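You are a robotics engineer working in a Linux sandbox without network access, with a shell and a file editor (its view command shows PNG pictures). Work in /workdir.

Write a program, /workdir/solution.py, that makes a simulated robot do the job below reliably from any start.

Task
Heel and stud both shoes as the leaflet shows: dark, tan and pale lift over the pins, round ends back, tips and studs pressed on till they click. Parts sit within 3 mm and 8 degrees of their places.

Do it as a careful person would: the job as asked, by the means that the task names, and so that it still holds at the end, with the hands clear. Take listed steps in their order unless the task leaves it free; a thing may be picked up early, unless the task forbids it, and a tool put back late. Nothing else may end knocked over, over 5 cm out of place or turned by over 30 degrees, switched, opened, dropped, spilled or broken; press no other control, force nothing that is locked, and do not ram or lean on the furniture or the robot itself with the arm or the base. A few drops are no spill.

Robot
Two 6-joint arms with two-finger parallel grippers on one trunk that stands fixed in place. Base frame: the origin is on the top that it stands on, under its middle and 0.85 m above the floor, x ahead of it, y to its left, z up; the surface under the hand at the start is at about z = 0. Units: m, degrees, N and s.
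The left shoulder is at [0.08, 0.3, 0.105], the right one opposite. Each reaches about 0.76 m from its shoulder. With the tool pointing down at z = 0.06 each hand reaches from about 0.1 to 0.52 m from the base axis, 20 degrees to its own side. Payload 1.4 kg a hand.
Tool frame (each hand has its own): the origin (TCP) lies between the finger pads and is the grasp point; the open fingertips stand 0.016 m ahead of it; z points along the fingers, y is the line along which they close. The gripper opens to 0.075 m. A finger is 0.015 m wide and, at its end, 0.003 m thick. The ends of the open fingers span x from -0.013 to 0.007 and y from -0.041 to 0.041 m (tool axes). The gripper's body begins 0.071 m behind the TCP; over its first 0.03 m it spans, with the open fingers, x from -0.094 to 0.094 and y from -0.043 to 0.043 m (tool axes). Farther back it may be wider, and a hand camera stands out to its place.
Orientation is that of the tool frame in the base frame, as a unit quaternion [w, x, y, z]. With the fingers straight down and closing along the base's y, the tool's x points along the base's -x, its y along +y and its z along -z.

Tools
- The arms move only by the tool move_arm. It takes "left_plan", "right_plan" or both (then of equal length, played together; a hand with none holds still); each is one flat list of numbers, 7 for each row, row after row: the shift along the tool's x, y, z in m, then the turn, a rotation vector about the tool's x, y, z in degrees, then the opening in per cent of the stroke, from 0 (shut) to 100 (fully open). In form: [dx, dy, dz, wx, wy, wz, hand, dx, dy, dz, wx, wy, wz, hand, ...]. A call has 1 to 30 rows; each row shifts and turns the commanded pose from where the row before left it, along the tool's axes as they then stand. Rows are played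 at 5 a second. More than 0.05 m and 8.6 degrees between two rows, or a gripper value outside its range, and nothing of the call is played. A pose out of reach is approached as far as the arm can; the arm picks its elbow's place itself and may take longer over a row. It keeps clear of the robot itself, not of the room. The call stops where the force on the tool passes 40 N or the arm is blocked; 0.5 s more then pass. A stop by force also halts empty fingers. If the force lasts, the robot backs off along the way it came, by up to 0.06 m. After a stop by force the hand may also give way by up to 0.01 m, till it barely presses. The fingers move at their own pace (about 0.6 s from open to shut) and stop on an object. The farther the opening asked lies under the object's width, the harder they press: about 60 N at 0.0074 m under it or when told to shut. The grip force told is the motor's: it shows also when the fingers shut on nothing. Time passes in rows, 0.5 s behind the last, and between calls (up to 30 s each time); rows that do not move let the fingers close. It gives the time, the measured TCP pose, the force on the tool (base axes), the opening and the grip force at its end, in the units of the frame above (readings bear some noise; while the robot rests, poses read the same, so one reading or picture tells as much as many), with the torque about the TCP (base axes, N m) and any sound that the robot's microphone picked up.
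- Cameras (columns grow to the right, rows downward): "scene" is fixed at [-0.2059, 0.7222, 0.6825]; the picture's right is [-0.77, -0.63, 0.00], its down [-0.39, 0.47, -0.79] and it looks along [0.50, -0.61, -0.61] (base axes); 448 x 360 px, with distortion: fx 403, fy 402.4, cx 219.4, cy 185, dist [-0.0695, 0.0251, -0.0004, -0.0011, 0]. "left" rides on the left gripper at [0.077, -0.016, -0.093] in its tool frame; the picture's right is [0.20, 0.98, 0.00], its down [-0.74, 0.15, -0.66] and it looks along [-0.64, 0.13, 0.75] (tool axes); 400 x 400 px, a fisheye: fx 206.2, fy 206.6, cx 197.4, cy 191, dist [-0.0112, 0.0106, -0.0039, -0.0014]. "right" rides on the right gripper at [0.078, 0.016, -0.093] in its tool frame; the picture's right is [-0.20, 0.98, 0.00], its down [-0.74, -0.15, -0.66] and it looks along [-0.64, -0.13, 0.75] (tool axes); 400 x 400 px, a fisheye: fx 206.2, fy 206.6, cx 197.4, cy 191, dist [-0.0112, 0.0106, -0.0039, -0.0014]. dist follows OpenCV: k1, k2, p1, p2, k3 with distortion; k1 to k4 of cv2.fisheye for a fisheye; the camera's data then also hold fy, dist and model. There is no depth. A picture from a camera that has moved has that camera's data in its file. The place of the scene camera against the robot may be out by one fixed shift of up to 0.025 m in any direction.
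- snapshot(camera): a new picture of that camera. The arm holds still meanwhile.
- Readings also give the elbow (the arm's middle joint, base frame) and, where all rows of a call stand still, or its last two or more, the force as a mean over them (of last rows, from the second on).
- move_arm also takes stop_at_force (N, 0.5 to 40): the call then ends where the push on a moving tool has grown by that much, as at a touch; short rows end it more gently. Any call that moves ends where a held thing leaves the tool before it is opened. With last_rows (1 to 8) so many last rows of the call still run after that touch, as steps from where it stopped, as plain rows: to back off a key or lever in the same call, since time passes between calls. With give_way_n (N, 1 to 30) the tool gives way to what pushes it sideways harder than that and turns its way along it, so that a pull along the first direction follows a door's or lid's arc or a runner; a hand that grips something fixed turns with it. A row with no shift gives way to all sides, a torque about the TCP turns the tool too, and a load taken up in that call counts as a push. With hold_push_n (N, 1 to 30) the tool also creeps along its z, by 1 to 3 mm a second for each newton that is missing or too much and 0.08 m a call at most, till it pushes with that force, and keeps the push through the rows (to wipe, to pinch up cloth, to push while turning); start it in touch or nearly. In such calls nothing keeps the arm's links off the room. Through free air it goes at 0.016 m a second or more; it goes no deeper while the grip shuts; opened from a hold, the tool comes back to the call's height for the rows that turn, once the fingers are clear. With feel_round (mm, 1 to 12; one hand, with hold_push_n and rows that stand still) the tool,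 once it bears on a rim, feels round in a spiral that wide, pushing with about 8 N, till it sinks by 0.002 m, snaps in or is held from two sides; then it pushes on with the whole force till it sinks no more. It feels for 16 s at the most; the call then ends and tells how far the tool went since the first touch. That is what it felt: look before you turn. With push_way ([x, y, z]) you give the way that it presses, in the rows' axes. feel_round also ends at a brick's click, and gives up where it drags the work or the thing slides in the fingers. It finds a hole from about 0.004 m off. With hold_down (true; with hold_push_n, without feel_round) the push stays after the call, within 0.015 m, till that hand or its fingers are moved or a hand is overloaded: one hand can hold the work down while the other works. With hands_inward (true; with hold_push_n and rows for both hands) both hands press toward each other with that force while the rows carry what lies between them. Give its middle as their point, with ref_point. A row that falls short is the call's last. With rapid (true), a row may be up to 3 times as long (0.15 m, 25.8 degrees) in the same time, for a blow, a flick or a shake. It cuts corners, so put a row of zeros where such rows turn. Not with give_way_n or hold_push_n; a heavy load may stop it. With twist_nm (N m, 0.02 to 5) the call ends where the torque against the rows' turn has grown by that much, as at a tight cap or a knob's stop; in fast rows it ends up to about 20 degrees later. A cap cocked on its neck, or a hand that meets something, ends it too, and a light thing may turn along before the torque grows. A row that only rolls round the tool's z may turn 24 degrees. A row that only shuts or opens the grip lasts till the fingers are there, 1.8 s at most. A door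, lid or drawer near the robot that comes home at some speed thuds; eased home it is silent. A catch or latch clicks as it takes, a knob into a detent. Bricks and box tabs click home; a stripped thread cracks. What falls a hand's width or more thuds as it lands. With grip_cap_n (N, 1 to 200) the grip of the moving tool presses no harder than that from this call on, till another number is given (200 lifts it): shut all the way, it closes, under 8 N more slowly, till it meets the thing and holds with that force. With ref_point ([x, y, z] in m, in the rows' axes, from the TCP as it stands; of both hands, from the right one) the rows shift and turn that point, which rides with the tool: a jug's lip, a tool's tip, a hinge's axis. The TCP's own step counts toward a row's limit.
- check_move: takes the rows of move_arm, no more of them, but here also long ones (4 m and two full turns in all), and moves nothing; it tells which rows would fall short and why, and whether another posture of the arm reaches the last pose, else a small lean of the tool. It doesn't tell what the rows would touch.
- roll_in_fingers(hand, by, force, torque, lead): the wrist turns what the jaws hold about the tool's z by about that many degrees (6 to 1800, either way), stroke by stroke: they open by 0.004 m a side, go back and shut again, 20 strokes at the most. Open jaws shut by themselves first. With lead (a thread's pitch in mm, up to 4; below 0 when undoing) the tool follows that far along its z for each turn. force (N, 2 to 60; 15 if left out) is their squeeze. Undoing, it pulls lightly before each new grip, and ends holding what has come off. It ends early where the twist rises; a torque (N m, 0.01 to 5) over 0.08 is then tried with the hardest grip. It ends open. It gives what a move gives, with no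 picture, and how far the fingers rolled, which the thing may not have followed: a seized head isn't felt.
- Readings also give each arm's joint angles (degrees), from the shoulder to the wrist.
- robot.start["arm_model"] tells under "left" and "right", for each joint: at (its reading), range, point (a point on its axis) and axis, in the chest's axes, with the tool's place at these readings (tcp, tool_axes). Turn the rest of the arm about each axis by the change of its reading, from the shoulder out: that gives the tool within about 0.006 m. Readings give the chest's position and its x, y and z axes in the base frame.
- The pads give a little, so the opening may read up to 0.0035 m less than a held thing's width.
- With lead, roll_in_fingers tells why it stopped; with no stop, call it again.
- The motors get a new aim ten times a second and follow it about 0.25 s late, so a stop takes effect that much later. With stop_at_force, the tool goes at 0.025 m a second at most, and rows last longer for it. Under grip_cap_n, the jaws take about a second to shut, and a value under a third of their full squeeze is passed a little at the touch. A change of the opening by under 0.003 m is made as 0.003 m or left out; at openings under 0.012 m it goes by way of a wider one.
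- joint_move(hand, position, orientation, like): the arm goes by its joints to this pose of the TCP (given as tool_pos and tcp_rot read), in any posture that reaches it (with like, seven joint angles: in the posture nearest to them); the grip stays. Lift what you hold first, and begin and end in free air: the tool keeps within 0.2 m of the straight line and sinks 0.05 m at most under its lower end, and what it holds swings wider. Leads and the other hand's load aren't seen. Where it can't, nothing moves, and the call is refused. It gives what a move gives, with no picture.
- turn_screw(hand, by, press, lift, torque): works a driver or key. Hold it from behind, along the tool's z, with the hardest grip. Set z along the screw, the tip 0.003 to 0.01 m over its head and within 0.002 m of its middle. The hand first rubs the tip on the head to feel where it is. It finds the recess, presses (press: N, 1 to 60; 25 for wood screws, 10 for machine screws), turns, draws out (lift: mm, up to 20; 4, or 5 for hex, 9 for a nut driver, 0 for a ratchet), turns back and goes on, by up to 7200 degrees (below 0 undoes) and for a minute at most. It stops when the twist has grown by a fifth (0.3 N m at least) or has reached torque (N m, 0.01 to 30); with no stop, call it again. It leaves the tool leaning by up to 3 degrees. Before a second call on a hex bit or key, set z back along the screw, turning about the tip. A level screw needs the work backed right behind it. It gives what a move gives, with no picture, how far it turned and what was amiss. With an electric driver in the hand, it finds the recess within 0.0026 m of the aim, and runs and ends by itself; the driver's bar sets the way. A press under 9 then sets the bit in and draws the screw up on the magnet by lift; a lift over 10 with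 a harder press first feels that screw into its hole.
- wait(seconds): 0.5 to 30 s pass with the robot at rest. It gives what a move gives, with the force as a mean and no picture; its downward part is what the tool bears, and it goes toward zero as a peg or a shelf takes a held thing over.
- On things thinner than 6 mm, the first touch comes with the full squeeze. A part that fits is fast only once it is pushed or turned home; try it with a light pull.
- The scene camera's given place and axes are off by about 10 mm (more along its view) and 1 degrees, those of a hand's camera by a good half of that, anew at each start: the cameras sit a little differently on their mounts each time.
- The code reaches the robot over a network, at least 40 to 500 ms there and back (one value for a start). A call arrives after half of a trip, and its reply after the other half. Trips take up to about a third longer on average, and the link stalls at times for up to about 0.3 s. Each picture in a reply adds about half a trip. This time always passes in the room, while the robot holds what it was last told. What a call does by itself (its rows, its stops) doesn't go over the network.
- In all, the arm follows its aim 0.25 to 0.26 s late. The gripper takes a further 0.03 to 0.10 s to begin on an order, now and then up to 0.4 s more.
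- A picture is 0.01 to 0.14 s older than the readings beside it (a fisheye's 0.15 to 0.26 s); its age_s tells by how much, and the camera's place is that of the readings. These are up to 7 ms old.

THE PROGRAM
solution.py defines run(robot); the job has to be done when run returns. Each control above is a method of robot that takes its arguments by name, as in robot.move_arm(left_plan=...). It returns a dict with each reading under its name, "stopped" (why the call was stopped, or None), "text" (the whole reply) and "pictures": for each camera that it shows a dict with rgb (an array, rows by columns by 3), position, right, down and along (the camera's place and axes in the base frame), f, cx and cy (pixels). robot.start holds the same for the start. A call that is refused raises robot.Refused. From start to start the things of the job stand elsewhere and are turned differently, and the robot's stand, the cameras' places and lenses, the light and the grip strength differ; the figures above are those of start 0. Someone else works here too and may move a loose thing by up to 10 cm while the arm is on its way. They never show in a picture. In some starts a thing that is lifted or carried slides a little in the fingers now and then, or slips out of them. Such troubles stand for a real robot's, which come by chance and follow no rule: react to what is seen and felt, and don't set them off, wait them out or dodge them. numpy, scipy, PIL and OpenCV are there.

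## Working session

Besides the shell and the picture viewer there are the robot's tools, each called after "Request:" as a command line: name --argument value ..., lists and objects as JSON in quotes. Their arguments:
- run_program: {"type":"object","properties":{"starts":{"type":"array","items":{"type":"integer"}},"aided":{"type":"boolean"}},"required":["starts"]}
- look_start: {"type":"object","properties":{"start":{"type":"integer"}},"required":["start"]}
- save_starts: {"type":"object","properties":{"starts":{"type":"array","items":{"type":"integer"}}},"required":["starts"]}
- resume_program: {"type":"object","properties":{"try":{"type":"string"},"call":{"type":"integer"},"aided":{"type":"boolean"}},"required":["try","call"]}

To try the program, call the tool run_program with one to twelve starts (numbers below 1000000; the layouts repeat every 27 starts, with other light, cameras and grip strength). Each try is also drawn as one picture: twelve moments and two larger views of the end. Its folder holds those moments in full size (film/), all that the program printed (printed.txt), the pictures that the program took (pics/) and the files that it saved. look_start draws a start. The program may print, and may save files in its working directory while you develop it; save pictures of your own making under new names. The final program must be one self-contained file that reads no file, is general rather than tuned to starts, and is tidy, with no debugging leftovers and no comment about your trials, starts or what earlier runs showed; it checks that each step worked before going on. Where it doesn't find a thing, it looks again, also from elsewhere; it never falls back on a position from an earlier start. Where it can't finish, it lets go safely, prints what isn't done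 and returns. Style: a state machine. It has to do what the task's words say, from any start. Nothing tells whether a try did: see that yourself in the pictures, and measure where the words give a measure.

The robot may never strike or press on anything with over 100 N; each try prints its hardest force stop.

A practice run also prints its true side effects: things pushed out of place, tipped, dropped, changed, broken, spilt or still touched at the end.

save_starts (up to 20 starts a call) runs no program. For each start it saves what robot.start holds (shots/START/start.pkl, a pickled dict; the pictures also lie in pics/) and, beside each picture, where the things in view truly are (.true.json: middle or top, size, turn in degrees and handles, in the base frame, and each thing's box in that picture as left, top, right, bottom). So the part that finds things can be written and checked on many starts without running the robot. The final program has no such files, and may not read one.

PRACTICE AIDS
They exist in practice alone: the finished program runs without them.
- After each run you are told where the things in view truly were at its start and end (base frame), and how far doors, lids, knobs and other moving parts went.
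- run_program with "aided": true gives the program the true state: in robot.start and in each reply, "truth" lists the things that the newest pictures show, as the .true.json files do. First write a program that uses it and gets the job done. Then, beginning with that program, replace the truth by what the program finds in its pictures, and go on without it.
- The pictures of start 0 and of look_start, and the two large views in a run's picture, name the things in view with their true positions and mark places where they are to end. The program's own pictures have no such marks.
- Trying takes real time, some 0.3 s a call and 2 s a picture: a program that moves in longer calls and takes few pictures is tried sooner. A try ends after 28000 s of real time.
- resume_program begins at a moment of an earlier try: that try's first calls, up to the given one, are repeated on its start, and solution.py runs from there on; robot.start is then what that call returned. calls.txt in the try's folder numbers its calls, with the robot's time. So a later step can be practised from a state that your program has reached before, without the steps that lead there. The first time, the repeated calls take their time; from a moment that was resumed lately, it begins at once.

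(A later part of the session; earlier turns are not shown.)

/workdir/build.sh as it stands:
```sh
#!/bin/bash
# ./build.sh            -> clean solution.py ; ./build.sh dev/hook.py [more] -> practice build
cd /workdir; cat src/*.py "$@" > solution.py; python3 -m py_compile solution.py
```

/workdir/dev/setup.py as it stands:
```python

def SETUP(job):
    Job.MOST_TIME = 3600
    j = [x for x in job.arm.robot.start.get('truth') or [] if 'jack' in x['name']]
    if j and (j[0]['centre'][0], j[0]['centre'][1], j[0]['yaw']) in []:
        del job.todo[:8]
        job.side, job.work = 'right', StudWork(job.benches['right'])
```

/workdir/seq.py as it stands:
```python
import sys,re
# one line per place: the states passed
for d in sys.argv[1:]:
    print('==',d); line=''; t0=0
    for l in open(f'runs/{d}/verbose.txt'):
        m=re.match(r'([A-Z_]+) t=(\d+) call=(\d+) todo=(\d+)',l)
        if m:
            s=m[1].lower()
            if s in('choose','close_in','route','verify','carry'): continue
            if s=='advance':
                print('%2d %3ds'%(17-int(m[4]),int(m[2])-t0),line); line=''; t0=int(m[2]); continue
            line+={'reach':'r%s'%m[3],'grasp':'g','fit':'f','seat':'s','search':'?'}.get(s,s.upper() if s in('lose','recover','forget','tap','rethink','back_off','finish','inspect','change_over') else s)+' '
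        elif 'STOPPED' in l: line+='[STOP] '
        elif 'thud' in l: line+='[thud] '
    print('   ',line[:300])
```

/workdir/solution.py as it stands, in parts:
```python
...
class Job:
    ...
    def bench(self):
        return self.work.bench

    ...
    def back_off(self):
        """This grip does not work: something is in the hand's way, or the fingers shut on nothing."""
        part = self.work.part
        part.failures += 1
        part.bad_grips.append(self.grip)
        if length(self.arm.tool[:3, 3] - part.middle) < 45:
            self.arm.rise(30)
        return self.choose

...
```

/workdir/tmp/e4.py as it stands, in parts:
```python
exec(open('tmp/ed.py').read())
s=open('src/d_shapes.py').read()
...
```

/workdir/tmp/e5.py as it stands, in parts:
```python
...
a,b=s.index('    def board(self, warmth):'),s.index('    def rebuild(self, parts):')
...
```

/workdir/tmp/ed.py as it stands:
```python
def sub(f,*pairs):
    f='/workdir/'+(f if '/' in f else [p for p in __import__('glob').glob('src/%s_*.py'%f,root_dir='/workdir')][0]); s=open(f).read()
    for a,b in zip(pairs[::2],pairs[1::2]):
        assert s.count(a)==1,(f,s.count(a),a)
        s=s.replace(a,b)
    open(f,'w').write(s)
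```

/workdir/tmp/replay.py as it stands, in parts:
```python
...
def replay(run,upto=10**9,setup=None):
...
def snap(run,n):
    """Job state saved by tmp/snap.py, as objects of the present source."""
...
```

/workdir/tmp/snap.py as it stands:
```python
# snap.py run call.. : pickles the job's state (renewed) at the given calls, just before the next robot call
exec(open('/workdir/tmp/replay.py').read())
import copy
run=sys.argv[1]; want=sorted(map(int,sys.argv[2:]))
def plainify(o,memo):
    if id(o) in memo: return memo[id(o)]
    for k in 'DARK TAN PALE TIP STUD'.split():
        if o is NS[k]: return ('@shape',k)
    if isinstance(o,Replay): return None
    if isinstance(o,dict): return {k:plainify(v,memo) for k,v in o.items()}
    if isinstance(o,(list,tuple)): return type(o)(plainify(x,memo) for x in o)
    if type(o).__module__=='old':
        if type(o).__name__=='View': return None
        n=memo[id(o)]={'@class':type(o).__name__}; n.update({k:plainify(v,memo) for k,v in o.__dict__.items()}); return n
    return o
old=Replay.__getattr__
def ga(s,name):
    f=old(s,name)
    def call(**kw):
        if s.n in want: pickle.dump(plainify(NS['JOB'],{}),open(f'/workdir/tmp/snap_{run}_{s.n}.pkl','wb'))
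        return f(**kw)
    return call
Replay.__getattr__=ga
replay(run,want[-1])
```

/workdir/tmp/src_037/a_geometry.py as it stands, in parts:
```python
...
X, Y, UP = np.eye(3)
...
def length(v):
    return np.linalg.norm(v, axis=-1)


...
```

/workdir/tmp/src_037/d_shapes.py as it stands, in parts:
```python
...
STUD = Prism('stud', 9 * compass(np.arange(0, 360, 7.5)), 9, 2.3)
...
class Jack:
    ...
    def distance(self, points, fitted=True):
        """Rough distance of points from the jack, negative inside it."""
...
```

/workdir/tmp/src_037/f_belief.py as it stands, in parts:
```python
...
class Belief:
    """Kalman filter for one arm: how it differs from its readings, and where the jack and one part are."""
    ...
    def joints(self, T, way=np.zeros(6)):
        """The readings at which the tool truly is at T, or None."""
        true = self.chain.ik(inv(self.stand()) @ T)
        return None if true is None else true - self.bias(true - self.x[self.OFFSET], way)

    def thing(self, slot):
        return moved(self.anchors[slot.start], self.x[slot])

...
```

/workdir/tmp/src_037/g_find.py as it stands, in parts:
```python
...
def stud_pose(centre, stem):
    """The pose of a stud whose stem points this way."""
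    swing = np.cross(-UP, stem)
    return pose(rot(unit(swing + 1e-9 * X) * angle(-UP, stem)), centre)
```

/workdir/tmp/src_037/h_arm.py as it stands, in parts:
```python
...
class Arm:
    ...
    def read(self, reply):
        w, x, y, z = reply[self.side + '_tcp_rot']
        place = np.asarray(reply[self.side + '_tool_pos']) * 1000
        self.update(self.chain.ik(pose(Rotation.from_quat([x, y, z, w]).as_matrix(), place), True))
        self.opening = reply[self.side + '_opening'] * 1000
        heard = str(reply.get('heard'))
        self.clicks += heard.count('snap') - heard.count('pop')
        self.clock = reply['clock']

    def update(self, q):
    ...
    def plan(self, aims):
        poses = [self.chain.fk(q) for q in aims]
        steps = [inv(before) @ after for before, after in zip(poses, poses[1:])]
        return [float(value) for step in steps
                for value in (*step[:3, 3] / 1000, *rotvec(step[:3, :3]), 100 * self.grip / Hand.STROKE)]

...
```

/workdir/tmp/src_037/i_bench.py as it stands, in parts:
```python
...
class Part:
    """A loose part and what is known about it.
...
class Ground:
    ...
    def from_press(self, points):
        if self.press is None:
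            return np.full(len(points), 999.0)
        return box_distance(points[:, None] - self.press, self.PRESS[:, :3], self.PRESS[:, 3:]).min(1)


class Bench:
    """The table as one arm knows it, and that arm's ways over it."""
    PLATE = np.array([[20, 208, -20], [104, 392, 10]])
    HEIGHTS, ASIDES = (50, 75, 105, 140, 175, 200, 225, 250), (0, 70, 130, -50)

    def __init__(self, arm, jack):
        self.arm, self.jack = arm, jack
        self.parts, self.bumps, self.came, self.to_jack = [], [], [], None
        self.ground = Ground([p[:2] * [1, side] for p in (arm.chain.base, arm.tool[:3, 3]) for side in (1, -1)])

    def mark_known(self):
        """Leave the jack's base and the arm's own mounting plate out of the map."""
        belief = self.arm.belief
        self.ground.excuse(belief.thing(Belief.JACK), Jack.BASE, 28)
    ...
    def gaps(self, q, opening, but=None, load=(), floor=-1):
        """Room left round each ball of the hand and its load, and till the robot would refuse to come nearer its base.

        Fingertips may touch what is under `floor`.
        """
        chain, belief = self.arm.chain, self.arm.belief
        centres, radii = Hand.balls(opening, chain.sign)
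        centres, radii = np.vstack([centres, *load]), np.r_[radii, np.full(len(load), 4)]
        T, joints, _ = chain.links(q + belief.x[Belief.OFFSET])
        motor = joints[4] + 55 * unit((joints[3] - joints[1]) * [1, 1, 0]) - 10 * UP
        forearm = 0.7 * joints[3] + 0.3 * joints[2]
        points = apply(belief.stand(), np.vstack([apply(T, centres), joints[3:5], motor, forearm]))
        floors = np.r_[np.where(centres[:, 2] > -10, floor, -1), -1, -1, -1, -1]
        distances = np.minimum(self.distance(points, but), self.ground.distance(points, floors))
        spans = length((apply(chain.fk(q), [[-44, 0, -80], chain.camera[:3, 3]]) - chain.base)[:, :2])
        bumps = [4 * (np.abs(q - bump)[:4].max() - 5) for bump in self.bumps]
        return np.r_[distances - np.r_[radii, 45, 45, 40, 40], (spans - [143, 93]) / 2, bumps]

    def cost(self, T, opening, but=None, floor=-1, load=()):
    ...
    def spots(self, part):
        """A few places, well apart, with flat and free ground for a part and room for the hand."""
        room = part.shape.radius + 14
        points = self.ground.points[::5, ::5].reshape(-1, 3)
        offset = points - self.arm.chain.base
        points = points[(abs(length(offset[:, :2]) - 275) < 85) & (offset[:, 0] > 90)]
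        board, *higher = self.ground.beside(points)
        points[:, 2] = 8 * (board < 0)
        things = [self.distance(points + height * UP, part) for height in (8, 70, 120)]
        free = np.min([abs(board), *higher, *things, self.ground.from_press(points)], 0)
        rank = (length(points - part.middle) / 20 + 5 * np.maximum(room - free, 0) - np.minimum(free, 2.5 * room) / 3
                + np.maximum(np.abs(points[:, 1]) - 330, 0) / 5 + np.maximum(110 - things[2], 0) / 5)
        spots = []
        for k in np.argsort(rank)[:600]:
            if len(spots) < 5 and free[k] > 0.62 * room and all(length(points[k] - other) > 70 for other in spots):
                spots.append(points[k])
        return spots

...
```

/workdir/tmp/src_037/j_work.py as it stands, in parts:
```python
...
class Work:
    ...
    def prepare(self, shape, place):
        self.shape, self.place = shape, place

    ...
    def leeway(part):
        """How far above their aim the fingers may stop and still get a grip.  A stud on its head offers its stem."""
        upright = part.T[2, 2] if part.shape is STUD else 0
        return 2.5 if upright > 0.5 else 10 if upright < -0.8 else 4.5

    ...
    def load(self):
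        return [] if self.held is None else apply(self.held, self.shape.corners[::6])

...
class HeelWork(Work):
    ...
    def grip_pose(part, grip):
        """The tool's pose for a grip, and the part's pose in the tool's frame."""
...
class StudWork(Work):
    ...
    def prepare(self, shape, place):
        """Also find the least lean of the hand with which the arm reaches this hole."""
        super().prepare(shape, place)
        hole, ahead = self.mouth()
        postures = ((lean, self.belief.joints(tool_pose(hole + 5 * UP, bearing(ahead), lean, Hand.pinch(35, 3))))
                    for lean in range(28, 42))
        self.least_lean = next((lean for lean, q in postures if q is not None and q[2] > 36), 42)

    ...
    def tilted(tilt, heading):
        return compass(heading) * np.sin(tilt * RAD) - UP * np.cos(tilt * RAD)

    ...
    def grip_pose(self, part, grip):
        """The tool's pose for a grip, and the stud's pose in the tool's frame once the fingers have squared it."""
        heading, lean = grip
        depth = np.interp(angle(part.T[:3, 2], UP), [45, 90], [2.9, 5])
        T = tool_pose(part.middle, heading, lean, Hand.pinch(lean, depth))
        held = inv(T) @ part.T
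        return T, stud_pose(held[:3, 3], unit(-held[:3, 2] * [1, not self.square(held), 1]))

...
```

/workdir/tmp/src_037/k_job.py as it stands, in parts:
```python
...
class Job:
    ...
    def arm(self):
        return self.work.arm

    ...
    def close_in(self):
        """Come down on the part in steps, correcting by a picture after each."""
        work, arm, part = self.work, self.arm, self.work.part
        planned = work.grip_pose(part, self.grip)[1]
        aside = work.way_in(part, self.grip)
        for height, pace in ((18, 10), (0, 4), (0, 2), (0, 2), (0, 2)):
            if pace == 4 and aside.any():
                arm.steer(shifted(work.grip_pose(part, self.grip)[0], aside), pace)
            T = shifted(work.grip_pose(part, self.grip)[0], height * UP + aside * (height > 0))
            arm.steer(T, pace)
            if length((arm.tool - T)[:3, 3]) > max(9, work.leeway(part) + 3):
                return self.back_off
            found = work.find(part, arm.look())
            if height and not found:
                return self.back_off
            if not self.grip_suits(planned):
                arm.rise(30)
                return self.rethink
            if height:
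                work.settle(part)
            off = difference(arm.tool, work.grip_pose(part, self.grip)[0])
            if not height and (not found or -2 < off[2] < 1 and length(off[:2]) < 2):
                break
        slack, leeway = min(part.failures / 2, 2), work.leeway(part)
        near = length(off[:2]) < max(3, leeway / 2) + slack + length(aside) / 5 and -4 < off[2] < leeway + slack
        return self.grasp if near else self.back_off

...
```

```bash
cd /workdir && for r in 240 245 164; do grep -n "^CHOOSE.*todo=8" runs/037_start$r/verbose.txt | sed -n 2p; done; sed -n 1,4p tmp/replay.py; grep -h "stock" runs/037_start245/verbose.txt | sed -n 1p | head -c 300; echo; awk '/^SURVEY.*todo=8/{f=1} f&&/stock/{print; n++} n>=4{exit}' runs/037_start245/verbose.txt | tail -1
```

```text
325:CHOOSE t=464 call=392 todo=8
311:CHOOSE t=421 call=370 todo=8
285:CHOOSE t=455 call=343 todo=8
# job=replay(run,call): replays a recorded run with the run's own source; NS holds that source's names; setup(NS) may patch it
exec(open('/workdir/tmp/c.py').read())
import os
class End(BaseException): pass
   stock #17 da(172,379|-62)x1 pa(278,276|1)x1 ta(361,372|0)x1 ti(316,467|1)x1 ti(410,470|1)x1

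   stock #370 st(211,-149|42)x1 st(300,-251|90)x3 st(194,-212|180)x2 st(300,-207|90)x3 st(401,-352|42)x2 st(314,-409|158)x3? st(66,-524|90)x1?^ st(413,-323|0)x1 st(377,-400|0)x1^
```

```bash
cd /workdir && (python3 tmp/snap.py runs/037_start245 370 >/dev/null 2>&1 || true) ; ls tmp/snap_* 2>/dev/null | tail -3; sed -n 22,33p tmp/replay.py; cat tmp/c.py | head
```

```text
tmp/snap_031_start95_783.pkl
tmp/snap_033_start36_704.pkl
tmp/snap_035_start164_796.pkl
def replay(run,upto=10**9,setup=None):
    global NS
    run=run if '/' in run else '/workdir/runs/'+run
    src=open(run+'/solution.py').read(); NS={'__name__':'old'}
    exec(compile(src.split('# ======== practice hook')[0],'old.py','exec'),NS)
    if 'def SETUP' in src: exec(src[src.index('def SETUP'):],NS)
    if setup: setup(NS)
    job=NS['JOB']=NS['Job'](Replay(run,upto))
    try: NS.get('SETUP',id)(job); job.run()
    except End: pass
    except Exception as e: print('crash',repr(e))
    return job
import sys,pickle,json,glob,time
for f in sorted(glob.glob('/workdir/src/*.py')): exec(compile(open(f).read(),f,'exec'))
np.set_printoptions(precision=2,suppress=True,linewidth=190)
def pics(run): return [e for e in pickle.load(open(run+'/log.pkl','rb')) if e['kind']=='pic']
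def draw(v,items,s=2,crop=(0,0,400,250),text=''):
    x0,y0,x1,y1=crop; im=cv2.resize(np.clip(v.colour[y0:y1,x0:x1,::-1],0,255).astype(np.uint8),None,fx=s,fy=s,interpolation=cv2.INTER_CUBIC)
    for px,c in items:
        for p in px: cv2.circle(im,tuple(((p-[x0,y0]+.5)*s-.5).round().astype(int).tolist()),0 if s<3 else 1,c,-1)
    cv2.putText(im,text,(2,11),0,.4,(0,255,255),1); return im
def sheet(ims,cols,name='tmp/a.png'):
```

```bash
cd /workdir && (python3 tmp/snap.py 037_start245 370 2>&1 | tail -2) & (cd /workdir && python3 tmp/snap.py 037_start164 343 2>&1 | tail -2) ; wait; cd /workdir; ls tmp/snap_037*; python3 - <<'E'
exec(open('tmp/ed.py').read())
sub('i','''    HEIGHTS, ASIDES = (50, 75, 105, 140, 175, 200, 225, 250), (0, 70, 130, -50)
''','''    HEIGHTS, ASIDES = (50, 75, 105, 140, 175, 200, 225, 250), (0, 70, 130, -50)
    WRIST, KNUCKLE, MOTOR, FOREARM = 45, 45, 52, 40
''','''        return np.r_[distances - np.r_[radii, 45, 45, 40, 40], (spans - [143, 93]) / 2, bumps]
''','''        radii = np.r_[radii, self.WRIST, self.KNUCKLE, self.MOTOR, self.FOREARM]
        return np.r_[distances - radii, (spans - [143, 93]) / 2, bumps]
''')
E
cat > tmp/motor.py <<'E'
exec(open('/workdir/tmp/replay.py').read())
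run,n=sys.argv[1],int(sys.argv[2]); job=snap(run,n); w=job.work; b=w.bench; b.parts=[]
J=w.belief.thing(Belief.JACK); print('jack',J[:3,3],'press',b.ground.press)
w.prepare(*job.todo[0]); rng=np.random.default_rng(0); res=[]
for x in (125,160,200,240,290,330):
  for y in (-120,-135,-155,-200):
    for tilt in (42,90,180):
        p=np.array([x,y,8.])
        if b.distance(p[None])[0]<9 or b.ground.distance(p[None]+[0,0,2],np.array([6]))[0]<9: continue
        part=Part(STUD,stud_pose(p,w.tilted(tilt,rng.uniform(0,360)))); out=[]
        for r in (40,52):
            Bench.MOTOR=r; best=next(w.plan(part,False),None)
            if best is None: out.append((999,0)); continue
            T,held=w.grip_pose(part,best[1]); Bench.MOTOR=0
            out.append((round(best[0]),round(b.gaps(w.belief.joints(T),35,part)[-4])))
        res.append(out)
        if out[0]!=out[1]: print(x,y,tilt,out,flush=True)
print(len(res),'infeasible',[sum(o[k][0]==999 for o in res) for k in (0,1)],'motor<45',[sum(o[k][0]<999 and o[k][1]<45 for o in res) for k in (0,1)])
E
(python3 tmp/motor.py 037_start245 370 > tmp/m1.txt 2>&1 &) ; timeout 500 python3 tmp/motor.py 037_start164 343; sleep 5; cat tmp/m1.txt
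```

```text
tmp/snap_037_start164_343.pkl
tmp/snap_037_start245_370.pkl
jack [267.9   59.53   0.  ] press [ 302. -420.    0.]
125 -155 42 [(8, 48), (17, 50)]
160 -120 42 [(34, 42), (50, 84)]
160 -135 90 [(48, 43), (49, 72)]
160 -200 90 [(95, 41), (109, 56)]
160 -200 180 [(78, 41), (79, 67)]
200 -135 42 [(34, 35), (46, 56)]
200 -200 180 [(78, 52), (78, 92)]
330 -135 180 [(79, 48), (79, 70)]
60 infeasible [0, 0] motor<45 [5, 0]
jack [267.58  58.96   0.  ] press [ 300. -418.    0.]
125 -155 42 [(9, 47), (20, 49)]
160 -120 42 [(36, 42), (50, 84)]
160 -135 90 [(48, 42), (49, 73)]
160 -200 90 [(109, 42), (109, 56)]
160 -200 180 [(78, 41), (79, 67)]
200 -135 42 [(36, 41), (46, 56)]
200 -200 42 [(5, 50), (9, 50)]
200 -200 180 [(78, 51), (78, 92)]
330 -135 180 [(79, 50), (79, 61)]
63 infeasible [0, 0] motor<45 [5, 0]
```

```bash
cd /workdir && python3 - <<'E'
exec(open('tmp/ed.py').read())
sub('i','''        free = np.min([abs(board), *higher, *things, self.ground.from_press(points)], 0)
''','''        press = [self.ground.from_press(points), self.ground.from_press(points + 300 * UP) - 80]
        free = np.min([abs(board), *higher, *things, *press], 0)
''','''        """A few places, well apart, with flat and free ground for a part and room for the hand."""
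''','''        """A few places, well apart, with flat and free ground for a part and room for the arm above it."""
''','''    WRIST, KNUCKLE, MOTOR, FOREARM = 45, 45, 52, 40
''','''    ARM_RADII = 45, 45, 52, 40
''','''        radii = np.r_[radii, self.WRIST, self.KNUCKLE, self.MOTOR, self.FOREARM]
        return np.r_[distances - radii, (spans - [143, 93]) / 2, bumps]
''','''        return np.r_[distances - np.r_[radii, self.ARM_RADII], (spans - [143, 93]) / 2, bumps]
''','''        """Room left round each ball of the hand and its load, and till the robot would refuse to come nearer its base.

        Fingertips may touch what is under `floor`.
''','''        """Room left round each ball of the hand, load and arm, and till the robot would refuse to come nearer its base.

        The arm's balls are its wrist's two joints, their motor and the forearm.  Fingertips may touch what is
        under `floor`.
''')
sub('h','''        self.clock = reply['clock']
''','''        self.clock, self.leaning = reply['clock'], 'leant on' in str(reply.get('text'))
''')
sub('k','''            if length((arm.tool - T)[:3, 3]) > max(9, work.leeway(part) + 3):
''','''            if arm.leaning or length((arm.tool - T)[:3, 3]) > max(9, work.leeway(part) + 3):
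''')
E
awk 'length>120' src/*.py; python3 - <<'E'
import pickle,glob,re,collections
c=collections.Counter()
for d in sorted(glob.glob('/workdir/runs/03[0-7]_start*')):
    try: L=pickle.load(open(d+'/log.pkl','rb'))
    except Exception: continue
    for name,kw,r in L:
        if isinstance(r,dict):
            for l in str(r.get('text')).split('\n'):
                if 'lean' in l: c[name,re.sub(r'-?\d+(\.\d+)?','#',l)[:140]]+=1
for k,v in c.most_common(12): print(v,k)
E
cat mode.sh
```

```text
18 ('move_arm', 'the right forearm leant on something, up to # N')
#!/bin/bash
# mode.sh MOST_TIME layout...  : practice build; the named layouts skip to the studs
python3 - "$@" <<'P'
import sys,json
keys=[]
for n in sys.argv[2:]:
    t=json.load(open(f'/workdir/shots/{int(n)%27}/pics/000_scene.true.json'))['things']
    j=[x for x in t if 'jack' in x['name']][0]; keys.append((j['centre'][0],j['centre'][1],j['yaw']))
open('/workdir/dev/setup.py','w').write(f'''
def SETUP(job):
    Job.MOST_TIME = {sys.argv[1]}
    j = [x for x in job.arm.robot.start.get('truth') or [] if 'jack' in x['name']]
    if j and (j[0]['centre'][0], j[0]['centre'][1], j[0]['yaw']) in {keys}:
        del job.todo[:8]
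        job.side, job.work = 'right', StudWork(job.benches['right'])
''')
P
/workdir/build.sh dev/hook.py dev/setup.py
```

```bash
cd /workdir && python3 - <<'E'
exec(open('tmp/ed.py').read())
sub('k','''        """This grip does not work: something is in the hand's way, or the fingers shut on nothing."""
        part = self.work.part
        part.failures += 1
        part.bad_grips.append(self.grip)
''','''        """This grip does not work: something is in the arm's way, or the fingers shut on nothing."""
        part = self.work.part
        part.failures += 1
        part.bad_grips.append(self.grip)
        self.bench.bumps += [self.arm.q] * self.arm.leaning
''')
E
./build.sh && python3 tmp/dry.py 0 2>&1 | tail -1 | head -c 200; echo; ./mode.sh 3600 && rm -rf tmp/src_042 && cp -r src tmp/src_042
```

```text
Not done: dark lift on the left shoe, dark lift on the right shoe, tan lift on the left shoe, tan lift on the right shoe, pale lift on the left shoe, pale lift on the right shoe, tip on the left shoe,
```

Request:
run_program --starts '[1005,133,127,57,99,164,1009,1003]' --aided true

```text
start 1005: the program ran to its end; ended at 1176 s after 908 calls; force stops 0; side effects: none; picture: runs/042_start1005/film.png
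truly, at the start (base frame, m): shoe jack middle [0.279, 0.045, 0.07], turned -92.0 degrees; dark heel lift middle [0.239, 0.28, 0.013], turned -144.0 degrees; tan heel lift middle [0.36, 0.363, 0.013], turned -90.0 degrees; pale heel lift middle [0.445, 0.363, 0.013], turned -90.0 degrees; dark heel lift middle [0.359, 0.268, 0.013], turned -90.0 degrees; tan heel lift middle [0.444, 0.268, 0.013], turned -90.0 degrees; pale heel lift middle [0.235, 0.471, 0.013], turned 140.0 degrees; rubber heel tip middle [0.317, 0.458, 0.013], turned -90.0 degrees; sole stud middle [0.211, -0.235, 0.009], turned -91.0 degrees; sole stud middle [0.27, -0.247, 0.02], turned -90.0 degrees; sole stud middle [0.301, -0.278, 0.016], turned 89.0 degrees; sole stud middle [0.408, -0.373, 0.008], turned 126.0 degrees; rubber heel tip middle [0.415, 0.453, 0.013], turned 4.0 degrees; sole stud middle [0.315, -0.41, 0.008], turned 153.0 degrees; sole stud middle [0.396, -0.322, 0.008], turned 62.0 degrees; sole stud middle [0.357, -0.405, 0.008], turned 21.0 degrees
truly, at the end (base frame, m): shoe jack middle [0.279, 0.045, 0.07], turned -92.0 degrees; dark heel lift middle [0.186, -0.051, 0.11], turned -92.0 degrees; tan heel lift middle [0.187, -0.052, 0.12], turned -92.0 degrees; pale heel lift middle [0.196, 0.148, 0.13], turned -92.0 degrees; dark heel lift middle [0.195, 0.148, 0.11], turned -92.0 degrees; tan heel lift middle [0.195, 0.148, 0.12], turned -92.0 degrees; pale heel lift middle [0.188, -0.052, 0.13], turned -92.0 degrees; rubber heel tip middle [0.189, -0.052, 0.14], turned -92.0 degrees; sole stud middle [0.34, -0.076, 0.137], turned -61.0 degrees; sole stud middle [0.308, 0.165, 0.137], turned -34.0 degrees; sole stud middle [0.35, 0.16, 0.137], turned 142.0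 degrees; rubber heel tip middle [0.197, 0.148, 0.14], turned -92.0 degrees; sole stud middle [0.342, -0.04, 0.137], turned 144.0 degrees; sole stud middle [0.306, 0.123, 0.137], turned -10.0 degrees; stud board middle [0.304, -0.273, 0.009], turned -90.0 degrees; heel board middle [0.36, 0.363, 0.004], turned -90.0 degrees
truly, parts that move: parcel scale tare button slides from 0 (shut) to 2 (open) mm: -0 at the start, -0 to -0 on the way, -0 at the end; eyelet press ram slides from 0 (shut) to 22 (open) mm: -0 at the start, -0 to -0 on the way, -0 at the end; label printer power switch turns from -7 (shut) to 7 (open) degrees: -7 at the start, -7 to -7 on the way, -7 at the end; label printer print button slides from 0 (shut) to 2 (open) mm: -0 at the start, -0 to -0 on the way, -0 at the end; work table second drawer slides from 0 (shut) to 296 (open) mm: 0 at the start, 0 to 0 on the way, 0 at the end; work table third drawer slides from 0 (shut) to 296 (open) mm: 0 at the start, 0 to 0 on the way, 0 at the end; eyelet press lever turns from 0 (shut) to 50 (open) degrees: -0 at the start, -0 to -0 on the way, -0 at the end
Both shoes are heeled and studded.
real 1880 robot 1176 cpu 138 {'search': 3, 'rethink': 5, 'back_off': 1, 'grasp': 27, 'turn': 11, 'fit': 18, 'tap': 2, 'recover': 1, 'change_over': 1}

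start 133: the program ran to its end; ended at 1042 s after 792 calls; force stops 0; side effects: none; picture: runs/042_start133/film.png
truly, at the start (base frame, m): shoe jack middle [0.285, 0.058, 0.07], turned -90.0 degrees; dark heel lift middle [0.174, 0.276, 0.005], turned -122.0 degrees; tan heel lift middle [0.224, 0.477, 0.011], turned -140.0 degrees; pale heel lift middle [0.445, 0.363, 0.013], turned -90.0 degrees; dark heel lift middle [0.359, 0.268, 0.013], turned -90.0 degrees; tan heel lift middle [0.444, 0.268, 0.013], turned -90.0 degrees; pale heel lift middle [0.313, 0.379, 0.013], turned 34.0 degrees; rubber heel tip middle [0.317, 0.458, 0.013], turned -90.0 degrees; sole stud middle [0.276, -0.136, 0.008], turned -137.0 degrees; sole stud middle [0.309, -0.261, 0.016], turned 86.0 degrees; sole stud middle [0.391, -0.403, 0.008], turned -82.0 degrees; rubber heel tip middle [0.407, 0.458, 0.013], turned -90.0 degrees; sole stud middle [0.212, -0.134, 0.008], turned 20.0 degrees; sole stud middle [0.416, -0.293, 0.008], turned 117.0 degrees; sole stud middle [0.305, -0.36, 0.016], turned -176.0 degrees; heel board middle [0.36, 0.363, 0.004], turned -90.0 degrees
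truly, at the end (base frame, m): shoe jack middle [0.285, 0.058, 0.07], turned -90.0 degrees; dark heel lift middle [0.196, -0.042, 0.11], turned -90.0 degrees; tan heel lift middle [0.197, -0.042, 0.12], turned -89.0 degrees; pale heel lift middle [0.198, -0.042, 0.13], turned -90.0 degrees; dark heel lift middle [0.196, 0.158, 0.11], turned -90.0 degrees; tan heel lift middle [0.197, 0.158, 0.12], turned -89.0 degrees; pale heel lift middle [0.198, 0.157, 0.13], turned -90.0 degrees; rubber heel tip middle [0.199, -0.042, 0.14], turned -90.0 degrees; sole stud middle [0.309, -0.063, 0.137], turned -20.0 degrees; sole stud middle [0.351, 0.176, 0.137], turned 137.0 degrees; sole stud middle [0.351, -0.06, 0.137], turned -9.0 degrees; rubber heel tip middle [0.199, 0.158, 0.14], turned -89.0 degrees; sole stud middle [0.351, -0.024, 0.137], turned -3.0 degrees; sole stud middle [0.309, 0.137, 0.137], turned 162.0 degrees; sole stud middle [0.351, 0.14, 0.137], turned 179.0 degrees; sole stud middle [0.309, 0.179, 0.137], turned -95.0 degrees
truly, parts that move: eyelet press ram slides from 0 (shut) to 22 (open) mm: -0 at the start, -0 to -0 on the way, -0 at the end; label printer print button slides from 0 (shut) to 2 (open) mm: -0 at the start, -0 to -0 on the way, -0 at the end; label printer power switch turns from -7 (shut) to 7 (open) degrees: -7 at the start, -7 to -7 on the way, -7 at the end; work table second drawer slides from 0 (shut) to 296 (open) mm: 0 at the start, 0 to 0 on the way, 0 at the end
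Both shoes are heeled and studded.
real 1729 robot 1042 cpu 116 {'grasp': 24, 'turn': 8, 'fit': 16, 'tap': 2, 'recover': 1, 'change_over': 1}

start 127: the program ran to its end; ended at 1404 s after 1168 calls; force stops 1, the hardest at 40 N; side effects: none; picture: runs/042_start127/film.png
truly, at the start (base frame, m): shoe jack middle [0.285, 0.058, 0.07], turned -90.0 degrees; dark heel lift middle [0.184, 0.291, 0.005], turned 131.0 degrees; tan heel lift middle [0.244, 0.471, 0.013], turned -73.0 degrees; pale heel lift middle [0.446, 0.394, 0.013], turned -34.0 degrees; dark heel lift middle [0.359, 0.268, 0.013], turned -90.0 degrees; tan heel lift middle [0.442, 0.287, 0.013], turned 78.0 degrees; pale heel lift middle [0.284, 0.25, 0.013], turned -3.0 degrees; rubber heel tip middle [0.282, 0.359, 0.013], turned -15.0 degrees; sole stud middle [0.188, -0.16, 0.008], turned -99.0 degrees; sole stud middle [0.209, -0.217, 0.008], turned 38.0 degrees; sole stud middle [0.285, -0.197, 0.015], turned 90.0 degrees; sole stud middle [0.37, -0.218, 0.016], turned -66.0 degrees; rubber heel tip middle [0.356, 0.394, 0.013], turned 173.0 degrees; sole stud middle [0.419, -0.154, 0.008], turned 120.0 degrees; sole stud middle [0.401, -0.3, 0.008], turned 25.0 degrees; sole stud middle [0.426, -0.365, 0.008], turned 19.0 degrees
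truly, at the end (base frame, m): shoe jack middle [0.285, 0.058, 0.07], turned -90.0 degrees; dark heel lift middle [0.196, -0.042, 0.11], turned -90.0 degrees; tan heel lift middle [0.197, -0.042, 0.12], turned -90.0 degrees; pale heel lift middle [0.198, 0.158, 0.13], turned -90.0 degrees; dark heel lift middle [0.196, 0.158, 0.11], turned -90.0 degrees; tan heel lift middle [0.197, 0.158, 0.12], turned -89.0 degrees; pale heel lift middle [0.198, -0.042, 0.13], turned -90.0 degrees; rubber heel tip middle [0.199, 0.158, 0.14], turned -91.0 degrees; sole stud middle [0.309, -0.021, 0.137], turned -115.0 degrees; sole stud middle [0.351, -0.024, 0.137], turned 15.0 degrees; sole stud middle [0.309, 0.137, 0.137], turned 145.0 degrees; rubber heel tip middle [0.199, -0.042, 0.14], turned -89.0 degrees; sole stud middle [0.309, -0.063, 0.137], turned 105.0 degrees; sole stud middle [0.351, -0.06, 0.137], turned 103.0 degrees; stud board middle [0.297, -0.26, 0.009], turned -90.0 degrees; heel board middle [0.36, 0.363, 0.004], turned -90.0 degrees
truly, parts that move: eyelet press ram slides from 0 (shut) to 22 (open) mm: -0 at the start, -0 to -0 on the way, -0 at the end; parcel scale tare button slides from 0 (shut) to 2 (open) mm: -0 at the start, -0 to -0 on the way, -0 at the end
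Both shoes are heeled and studded.
real 2416 robot 1404 cpu 144 {'rethink': 2, 'back_off': 1, 'forget': 1, 'grasp': 28, 'turn': 12, 'fit': 23, 'tap': 5, 'lose': 1, 'recover': 1, 'change_over': 1}

start 57: the program ran to its end; ended at 1564 s after 1376 calls; force stops 1, the hardest at 40 N; side effects: none; picture: runs/042_start57/film.png
truly, at the start (base frame, m): shoe jack middle [0.235, 0.058, 0.07], turned -90.0 degrees; dark heel lift middle [0.15, 0.358, 0.009], turned -165.0 degrees; tan heel lift middle [0.308, 0.369, 0.013], turned -92.0 degrees; pale heel lift middle [0.389, 0.383, 0.013], turned -64.0 degrees; dark heel lift middle [0.303, 0.274, 0.013], turned -92.0 degrees; tan heel lift middle [0.388, 0.271, 0.013], turned -92.0 degrees; pale heel lift middle [0.227, 0.258, 0.013], turned 103.0 degrees; rubber heel tip middle [0.165, 0.468, 0.009], turned -51.0 degrees; sole stud middle [0.221, -0.153, 0.008], turned -109.0 degrees; sole stud middle [0.157, -0.198, 0.008], turned 151.0 degrees; sole stud middle [0.26, -0.191, 0.016], turned -154.0 degrees; sole stud middle [0.22, -0.133, 0.008], turned 87.0 degrees; rubber heel tip middle [0.307, 0.466, 0.013], turned 60.0 degrees; sole stud middle [0.372, -0.153, 0.008], turned -114.0 degrees; sole stud middle [0.342, -0.328, 0.008], turned -68.0 degrees; sole stud middle [0.25, -0.353, 0.016], turned 111.0 degrees
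truly, at the end (base frame, m): shoe jack middle [0.235, 0.058, 0.07], turned -90.0 degrees; dark heel lift middle [0.146, -0.042, 0.11], turned -90.0 degrees; tan heel lift middle [0.147, -0.042, 0.12], turned -90.0 degrees; pale heel lift middle [0.148, 0.158, 0.13], turned -89.0 degrees; dark heel lift middle [0.146, 0.158, 0.11], turned -89.0 degrees; tan heel lift middle [0.147, 0.158, 0.12], turned -88.0 degrees; pale heel lift middle [0.148, -0.042, 0.13], turned -91.0 degrees; rubber heel tip middle [0.149, -0.042, 0.14], turned -90.0 degrees; sole stud middle [0.381, -0.226, 0.008], turned -81.0 degrees; sole stud middle [0.301, -0.06, 0.137], turned 69.0 degrees; sole stud middle [0.259, 0.179, 0.137], turned -117.0 degrees; sole stud middle [0.259, -0.021, 0.137], turned 75.0 degrees; rubber heel tip middle [0.149, 0.158, 0.14], turned -90.0 degrees; sole stud middle [0.301, 0.176, 0.137], turned -81.0 degrees; sole stud middle [0.301, 0.14, 0.137], turned -2.0 degrees; sole stud middle [0.259, 0.137, 0.137], turned -155.0 degrees
Not done: stud on the right shoe
real 2390 robot 1564 cpu 217 {'rethink': 2, 'back_off': 1, 'forget': 1, 'grasp': 48, 'turn': 34, 'fit': 16, 'recover': 1, 'change_over': 1}

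start 99: the program ran to its end; ended at 1066 s after 806 calls; force stops 0; side effects: none; picture: runs/042_start99/film.png
truly, at the start (base frame, m): shoe jack middle [0.235, 0.058, 0.07], turned -90.0 degrees; dark heel lift middle [0.189, 0.35, 0.013], turned 32.0 degrees; tan heel lift middle [0.223, 0.25, 0.013], turned -80.0 degrees; pale heel lift middle [0.395, 0.363, 0.013], turned -90.0 degrees; dark heel lift middle [0.308, 0.282, 0.013], turned 0.0 degrees; tan heel lift middle [0.39, 0.288, 0.013], turned -177.0 degrees; pale heel lift middle [0.242, 0.469, 0.013], turned -100.0 degrees; rubber heel tip middle [0.134, 0.239, 0.005], turned 176.0 degrees; sole stud middle [0.161, -0.148, 0.008], turned 144.0 degrees; sole stud middle [0.151, -0.215, 0.008], turned -59.0 degrees; sole stud middle [0.354, -0.316, 0.008], turned 107.0 degrees; rubber heel tip middle [0.329, 0.466, 0.013], turned 179.0 degrees; sole stud middle [0.385, -0.367, 0.008], turned 37.0 degrees; sole stud middle [0.369, -0.233, 0.008], turned -173.0 degrees; sole stud middle [0.318, -0.156, 0.008], turned -133.0 degrees; sole stud middle [0.262, -0.158, 0.008], turned 21.0 degrees
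truly, at the end (base frame, m): shoe jack middle [0.235, 0.058, 0.07], turned -90.0 degrees; dark heel lift middle [0.147, -0.042, 0.11], turned -90.0 degrees; tan heel lift middle [0.147, -0.042, 0.12], turned -89.0 degrees; pale heel lift middle [0.148, 0.157, 0.13], turned -90.0 degrees; dark heel lift middle [0.146, 0.158, 0.11], turned -90.0 degrees; tan heel lift middle [0.147, 0.158, 0.12], turned -88.0 degrees; pale heel lift middle [0.148, -0.042, 0.13], turned -90.0 degrees; rubber heel tip middle [0.149, -0.042, 0.14], turned -90.0 degrees; sole stud middle [0.259, -0.021, 0.137], turned 44.0 degrees; sole stud middle [0.259, -0.063, 0.137], turned 141.0 degrees; sole stud middle [0.301, -0.061, 0.137], turned 42.0 degrees; sole stud middle [0.301, 0.176, 0.137], turned 176.0 degrees; rubber heel tip middle [0.149, 0.158, 0.14], turned -90.0 degrees; sole stud middle [0.301, 0.14, 0.137], turned 116.0 degrees; sole stud middle [0.259, 0.137, 0.137], turned -114.0 degrees; sole stud middle [0.259, 0.179, 0.137], turned -97.0 degrees
Both shoes are heeled and studded.
real 1706 robot 1066 cpu 129 {'grasp': 27, 'turn': 11, 'fit': 18, 'tap': 1, 'change_over': 1}

start 164: the program ran to its end; ended at 1454 s after 1032 calls; force stops 0; side effects: none; picture: runs/042_start164/film.png
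truly, at the start (base frame, m): shoe jack middle [0.278, 0.057, 0.07], turned -87.0 degrees; dark heel lift middle [0.174, 0.373, 0.005], turned -152.0 degrees; tan heel lift middle [0.361, 0.363, 0.013], turned -90.0 degrees; pale heel lift middle [0.446, 0.363, 0.013], turned -90.0 degrees; dark heel lift middle [0.36, 0.268, 0.013], turned -90.0 degrees; tan heel lift middle [0.445, 0.268, 0.013], turned -90.0 degrees; pale heel lift middle [0.278, 0.268, 0.013], turned -90.0 degrees; rubber heel tip middle [0.317, 0.458, 0.013], turned -90.0 degrees; sole stud middle [0.201, -0.213, 0.008], turned -152.0 degrees; sole stud middle [0.303, -0.252, 0.017], turned -89.0 degrees; sole stud middle [0.303, -0.208, 0.017], turned 94.0 degrees; sole stud middle [0.42, -0.327, 0.008], turned 107.0 degrees; rubber heel tip middle [0.407, 0.458, 0.013], turned -90.0 degrees; sole stud middle [0.407, -0.356, 0.008], turned -153.0 degrees; sole stud middle [0.218, -0.15, 0.008], turned 126.0 degrees; sole stud middle [0.317, -0.41, 0.01], turned -7.0 degrees
truly, at the end (base frame, m): shoe jack middle [0.278, 0.056, 0.07], turned -87.0 degrees; dark heel lift middle [0.194, -0.048, 0.11], turned -88.0 degrees; tan heel lift middle [0.195, -0.048, 0.12], turned -87.0 degrees; pale heel lift middle [0.196, -0.047, 0.13], turned -87.0 degrees; dark heel lift middle [0.186, 0.152, 0.11], turned -87.0 degrees; tan heel lift middle [0.186, 0.152, 0.12], turned -87.0 degrees; pale heel lift middle [0.187, 0.152, 0.13], turned -87.0 degrees; rubber heel tip middle [0.197, -0.047, 0.14], turned -87.0 degrees; sole stud middle [0.297, 0.178, 0.137], turned 58.0 degrees; sole stud middle [0.299, 0.136, 0.137], turned -56.0 degrees; sole stud middle [0.34, 0.141, 0.137], turned -67.0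 degrees; sole stud middle [0.349, -0.059, 0.137], turned -122.0 degrees; rubber heel tip middle [0.188, 0.152, 0.14], turned -88.0 degrees; sole stud middle [0.307, -0.063, 0.137], turned -164.0 degrees; sole stud middle [0.339, 0.177, 0.137], turned 108.0 degrees; sole stud middle [0.306, -0.021, 0.137], turned -50.0 degrees
truly, parts that move: eyelet press ram slides from 0 (shut) to 22 (open) mm: -0 at the start, -0 to -0 on the way, -0 at the end
Both shoes are heeled and studded.
real 2396 robot 1454 cpu 160 {'search': 8, 'rethink': 6, 'forget': 1, 'grasp': 29, 'turn': 13, 'fit': 20, 'tap': 6, 'change_over': 1}

start 1009: the program ran to its end; ended at 1320 s after 847 calls; force stops 0; side effects: none; picture: runs/042_start1009/film.png
truly, at the start (base frame, m): shoe jack middle [0.232, 0.044, 0.07], turned -89.0 degrees; dark heel lift middle [0.195, 0.372, 0.013], turned -58.0 degrees; tan heel lift middle [0.31, 0.363, 0.013], turned -90.0 degrees; pale heel lift middle [0.395, 0.363, 0.013], turned -90.0 degrees; dark heel lift middle [0.309, 0.268, 0.013], turned -90.0 degrees; tan heel lift middle [0.389, 0.29, 0.013], turned -176.0 degrees; pale heel lift middle [0.228, 0.268, 0.013], turned -90.0 degrees; rubber heel tip middle [0.193, 0.472, 0.013], turned 173.0 degrees; sole stud middle [0.161, -0.274, 0.008], turned -76.0 degrees; sole stud middle [0.265, -0.278, 0.016], turned -50.0 degrees; sole stud middle [0.328, -0.25, 0.016], turned 28.0 degrees; rubber heel tip middle [0.37, 0.473, 0.013], turned 55.0 degrees; sole stud middle [0.379, -0.387, 0.008], turned 31.0 degrees; sole stud middle [0.295, -0.138, 0.008], turned -95.0 degrees; sole stud middle [0.364, -0.175, 0.008], turned 102.0 degrees; sole stud middle [0.315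, -0.409, 0.01], turned 180.0 degrees
truly, at the end (base frame, m): shoe jack middle [0.231, 0.044, 0.07], turned -89.0 degrees; dark heel lift middle [0.145, -0.058, 0.11], turned -90.0 degrees; pale heel lift middle [0.147, -0.058, 0.13], turned -88.0 degrees; tan heel lift middle [0.146, -0.058, 0.12], turned -88.0 degrees; rubber heel tip middle [0.148, -0.058, 0.14], turned -89.0 degrees; sole stud middle [0.299, -0.037, 0.137], turned 77.0 degrees; sole stud middle [0.254, 0.123, 0.137], turned 22.0 degrees; sole stud middle [0.253, 0.165, 0.137], turned 77.0 degrees; sole stud middle [0.296, 0.127, 0.137], turned 109.0 degrees; sole stud middle [0.295, 0.163, 0.137], turned 136.0 degrees; heel board middle [0.31, 0.363, 0.004], turned -90.0 degrees; stud board middle [0.255, -0.272, 0.009], turned -90.0 degrees; eyelet press ram middle [0.32, -0.48, 0.109], slid to -0.0 (shut 0.0, open 0.022); eyelet press lever middle [0.295, -0.48, 0.299], turned to -0.0 degrees (shut 0.0, open 50.0); shoe leaflet middle [0.55, 0.258, 0.133], turned -90.0 degrees; label printer power switch middle [0.54, -0.21, 0.073], turned to -7.0 degrees (shut -7.0, open 7.0)
truly, parts that move: label printer power switch turns from -7 (shut) to 7 (open) degrees: -7 at the start, -7 to -7 on the way, -7 at the end; eyelet press ram slides from 0 (shut) to 22 (open) mm: -0 at the start, -0 to -0 on the way, -0 at the end; parcel scale tare button slides from 0 (shut) to 2 (open) mm: -0 at the start, -0 to -0 on the way, -0 at the end; eyelet press lever turns from 0 (shut) to 50 (open) degrees: -0 at the start, -0 to -0 on the way, -0 at the end; label printer print button slides from 0 (shut) to 2 (open) mm: -0 at the start, -0 to -0 on the way, -0 at the end
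Both shoes are heeled and studded.
real 2081 robot 1320 cpu 135 {'rethink': 1, 'back_off': 3, 'grasp': 24, 'turn': 8, 'fit': 20, 'tap': 1, 'change_over': 1}

start 1003: the program ran to its end; ended at 2146 s after 1838 calls; force stops 1, the hardest at 40 N; side effects: none; picture: runs/042_start1003/film.png
truly, at the start (base frame, m): shoe jack middle [0.231, 0.053, 0.07], turned -91.0 degrees; dark heel lift middle [0.175, 0.343, 0.011], turned 165.0 degrees; tan heel lift middle [0.311, 0.363, 0.013], turned -90.0 degrees; pale heel lift middle [0.402, 0.34, 0.013], turned -5.0 degrees; dark heel lift middle [0.31, 0.268, 0.013], turned -90.0 degrees; tan heel lift middle [0.394, 0.268, 0.013], turned -90.0 degrees; pale heel lift middle [0.228, 0.268, 0.013], turned -90.0 degrees; rubber heel tip middle [0.19, 0.462, 0.013], turned 92.0 degrees; sole stud middle [0.19, -0.173, 0.017], turned 80.0 degrees; sole stud middle [0.183, -0.293, 0.016], turned 20.0 degrees; sole stud middle [0.358, -0.199, 0.008], turned -30.0 degrees; rubber heel tip middle [0.357, 0.458, 0.013], turned -90.0 degrees; sole stud middle [0.277, -0.152, 0.009], turned -177.0 degrees; sole stud middle [0.169, -0.157, 0.008], turned -168.0 degrees; sole stud middle [0.313, -0.252, 0.015], turned -12.0 degrees; sole stud middle [0.257, -0.303, 0.017], turned -94.0 degrees
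truly, at the end (base frame, m): shoe jack middle [0.231, 0.053, 0.07], turned -91.0 degrees; dark heel lift middle [0.144, 0.154, 0.11], turned -91.0 degrees; tan heel lift middle [0.142, -0.045, 0.12], turned -91.0 degrees; pale heel lift middle [0.146, 0.154, 0.13], turned -91.0 degrees; dark heel lift middle [0.14, -0.046, 0.11], turned -91.0 degrees; tan heel lift middle [0.145, 0.155, 0.12], turned -91.0 degrees; pale heel lift middle [0.142, -0.046, 0.13], turned -91.0 degrees; rubber heel tip middle [0.147, 0.154, 0.14], turned -91.0 degrees; sole stud middle [0.257, 0.131, 0.137], turned -18.0 degrees; sole stud middle [0.299, 0.133, 0.137], turned -165.0 degrees; sole stud middle [0.299, 0.169, 0.137], turned 14.0 degrees; rubber heel tip middle [0.144, -0.046, 0.14], turned -91.0 degrees; sole stud middle [0.295, -0.067, 0.137], turned 32.0 degrees; sole stud middle [0.257, 0.173, 0.137], turned -119.0 degrees; stud board middle [0.255, -0.273, 0.009], turned -90.0 degrees; heel board middle [0.31, 0.363, 0.004], turned -90.0 degrees
truly, parts that move: label printer print button slides from 0 (shut) to 2 (open) mm: -0 at the start, -0 to -0 on the way, -0 at the end; label printer power switch turns from -7 (shut) to 7 (open) degrees: -7 at the start, -7 to -7 on the way, -7 at the end; eyelet press ram slides from 0 (shut) to 22 (open) mm: -0 at the start, -0 to -0 on the way, -0 at the end; parcel scale tare button slides from 0 (shut) to 2 (open) mm: -0 at the start, -0 to -0 on the way, -0 at the end
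Both shoes are heeled and studded.
real 3192 robot 2146 cpu 382 {'search': 4, 'rethink': 4, 'back_off': 4, 'forget': 1, 'grasp': 63, 'turn': 47, 'fit': 16, 'tap': 5, 'lose': 1, 'recover': 1, 'change_over': 1}
```

```bash
cd /workdir && python3 score.py 042; python3 seq.py 042_start57 | cut -c1-330 | tail -8; python3 seq.py 042_start1003 | cut -c1-330| tail -9; grep -h "STOPPED" runs/042_*/verbose.txt | grep -v "hand on something" | cut -c1-170; cat lg.sh
```

```text
042_start1003 net 10 OK
042_start1005 net 10 OK
042_start1009 net 10 OK
042_start127 net 10 OK
042_start133 net 10 OK
042_start164 net 10 ('missing 0', [(('stud', -1, 67, -1), [-2.1, -1.8, 0.0], 0)])
042_start57 net 9 ('missing 2', [])
042_start99 net 10 OK
Counter({"'snap'": 80, "'pop'": 1})
Counter({'stopped in row 4 (right hand): the arm was blocked (hand on something outside); the commanded pose is now the measured one': 6, 'stopped in row 1 (right hand): the force on the tool passed its limit at 40 N (the readings are from after the stop); the commanded pose is now the measured one': 2, 'stopped in row 3 (right hand): the arm was blocked (hand on something outside); the commanded pose is now the measured one': 2, 'stopped in row 7 (right hand): the force on the tool passed its limit at 40 N (the readings are from after the stop); the commanded pose is now the measured one': 1})
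 9  89s CHANGE_OVER calibrate survey r398 g f s 
10  45s r440 g f s 
11  50s r478 g f s 
12  63s r516 g f miss f s 
13  48s r565 RETHINK r570 g f s 
14  48s r602 RETHINK r608 g f s 
15  88s r642 g turn r666 g f s 
    r710 g turn r731 g turn r753 g turn r775 g turn r796 g turn r817 g turn r838 g turn r859 g turn r881 g turn r902 g turn r923 g turn r945 g turn r966 g turn r988 g turn r1009 g turn r1030 g turn r1051 g turn [STOP] RECOVER calibrate turn r1095 g turn r1116 g turn r1138 g turn r1159 g turn r1181 g tur
 9  80s CHANGE_OVER calibrate survey r358 g f s 
10 107s r388 BACK_OFF r404 g turn r425 g f s TAP 
11  81s r469 RETHINK r481 g turn r502 g f s 
12 132s r531 BACK_OFF r547 g turn r568 g turn r591 g f s TAP 
13  82s r632 g turn r655 g f s TAP 
14 634s r695 RETHINK r711 g turn r739 g turn r761 g turn r784 g turn r805 g turn r826 g turn r847 g turn r868 g turn r889 g turn r910 g turn r933 g turn r954 g turn r981 g turn r1008 g turn r1029 g turn r1051 g turn r1072 g turn r1094 g turn r1115 g turn r1136 g turn r1157 RETHINK r1163 g turn r1184 g turn r1205 g f s TAP 
15  74s r1244 g turn r1268 g f s TAP 
16 590s r1307 g turn r1328 g turn r1355 g turn r1382 g turn r1409 g turn r1436 g turn r1463 g turn r1490 g turn r1517 g turn r1544 g turn r1571 g turn r1598 g turn r1625 g turn [STOP] RECOVER LOSE INSPECT r1675 FORGET ? ? r1684 BACK_OFF r1688 r1688 ? ? r1696 g turn r1721 g turn r1748 g turn r1775 RETHINK r1780 g turn r1803 g f s
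    FINISH 
   STOPPED move_arm stopped in row 1 (right hand): the force on the tool passed its limit at 40 N (the readings are from after the stop); the commanded pose is now the me
   STOPPED move_arm stopped in row 1 (right hand): the force on the tool passed its limit at 40 N (the readings are from after the stop); the commanded pose is now the me
   STOPPED move_arm stopped in row 7 (right hand): the force on the tool passed its limit at 40 N (the readings are from after the stop); the commanded pose is now the me
#!/bin/bash
# lg.sh run from to : compact log between calls
awk -v a=$2 -v b=$3 '/^[A-Z_]+ t=/{split($3,c,"=");n=c[2]+0} n>=a&&n<=b' runs/$1/verbose.txt | grep -v "stock\|^CHOOSE\|^CLOSE_IN\|^ROUTE" | sed -E 's/ +/ /g; s/\[ /[/g; s/ todo=[0-9]+//; s/\(the readings.*//; s/; the commanded.*//' | cut -c1-${4:-150}
```

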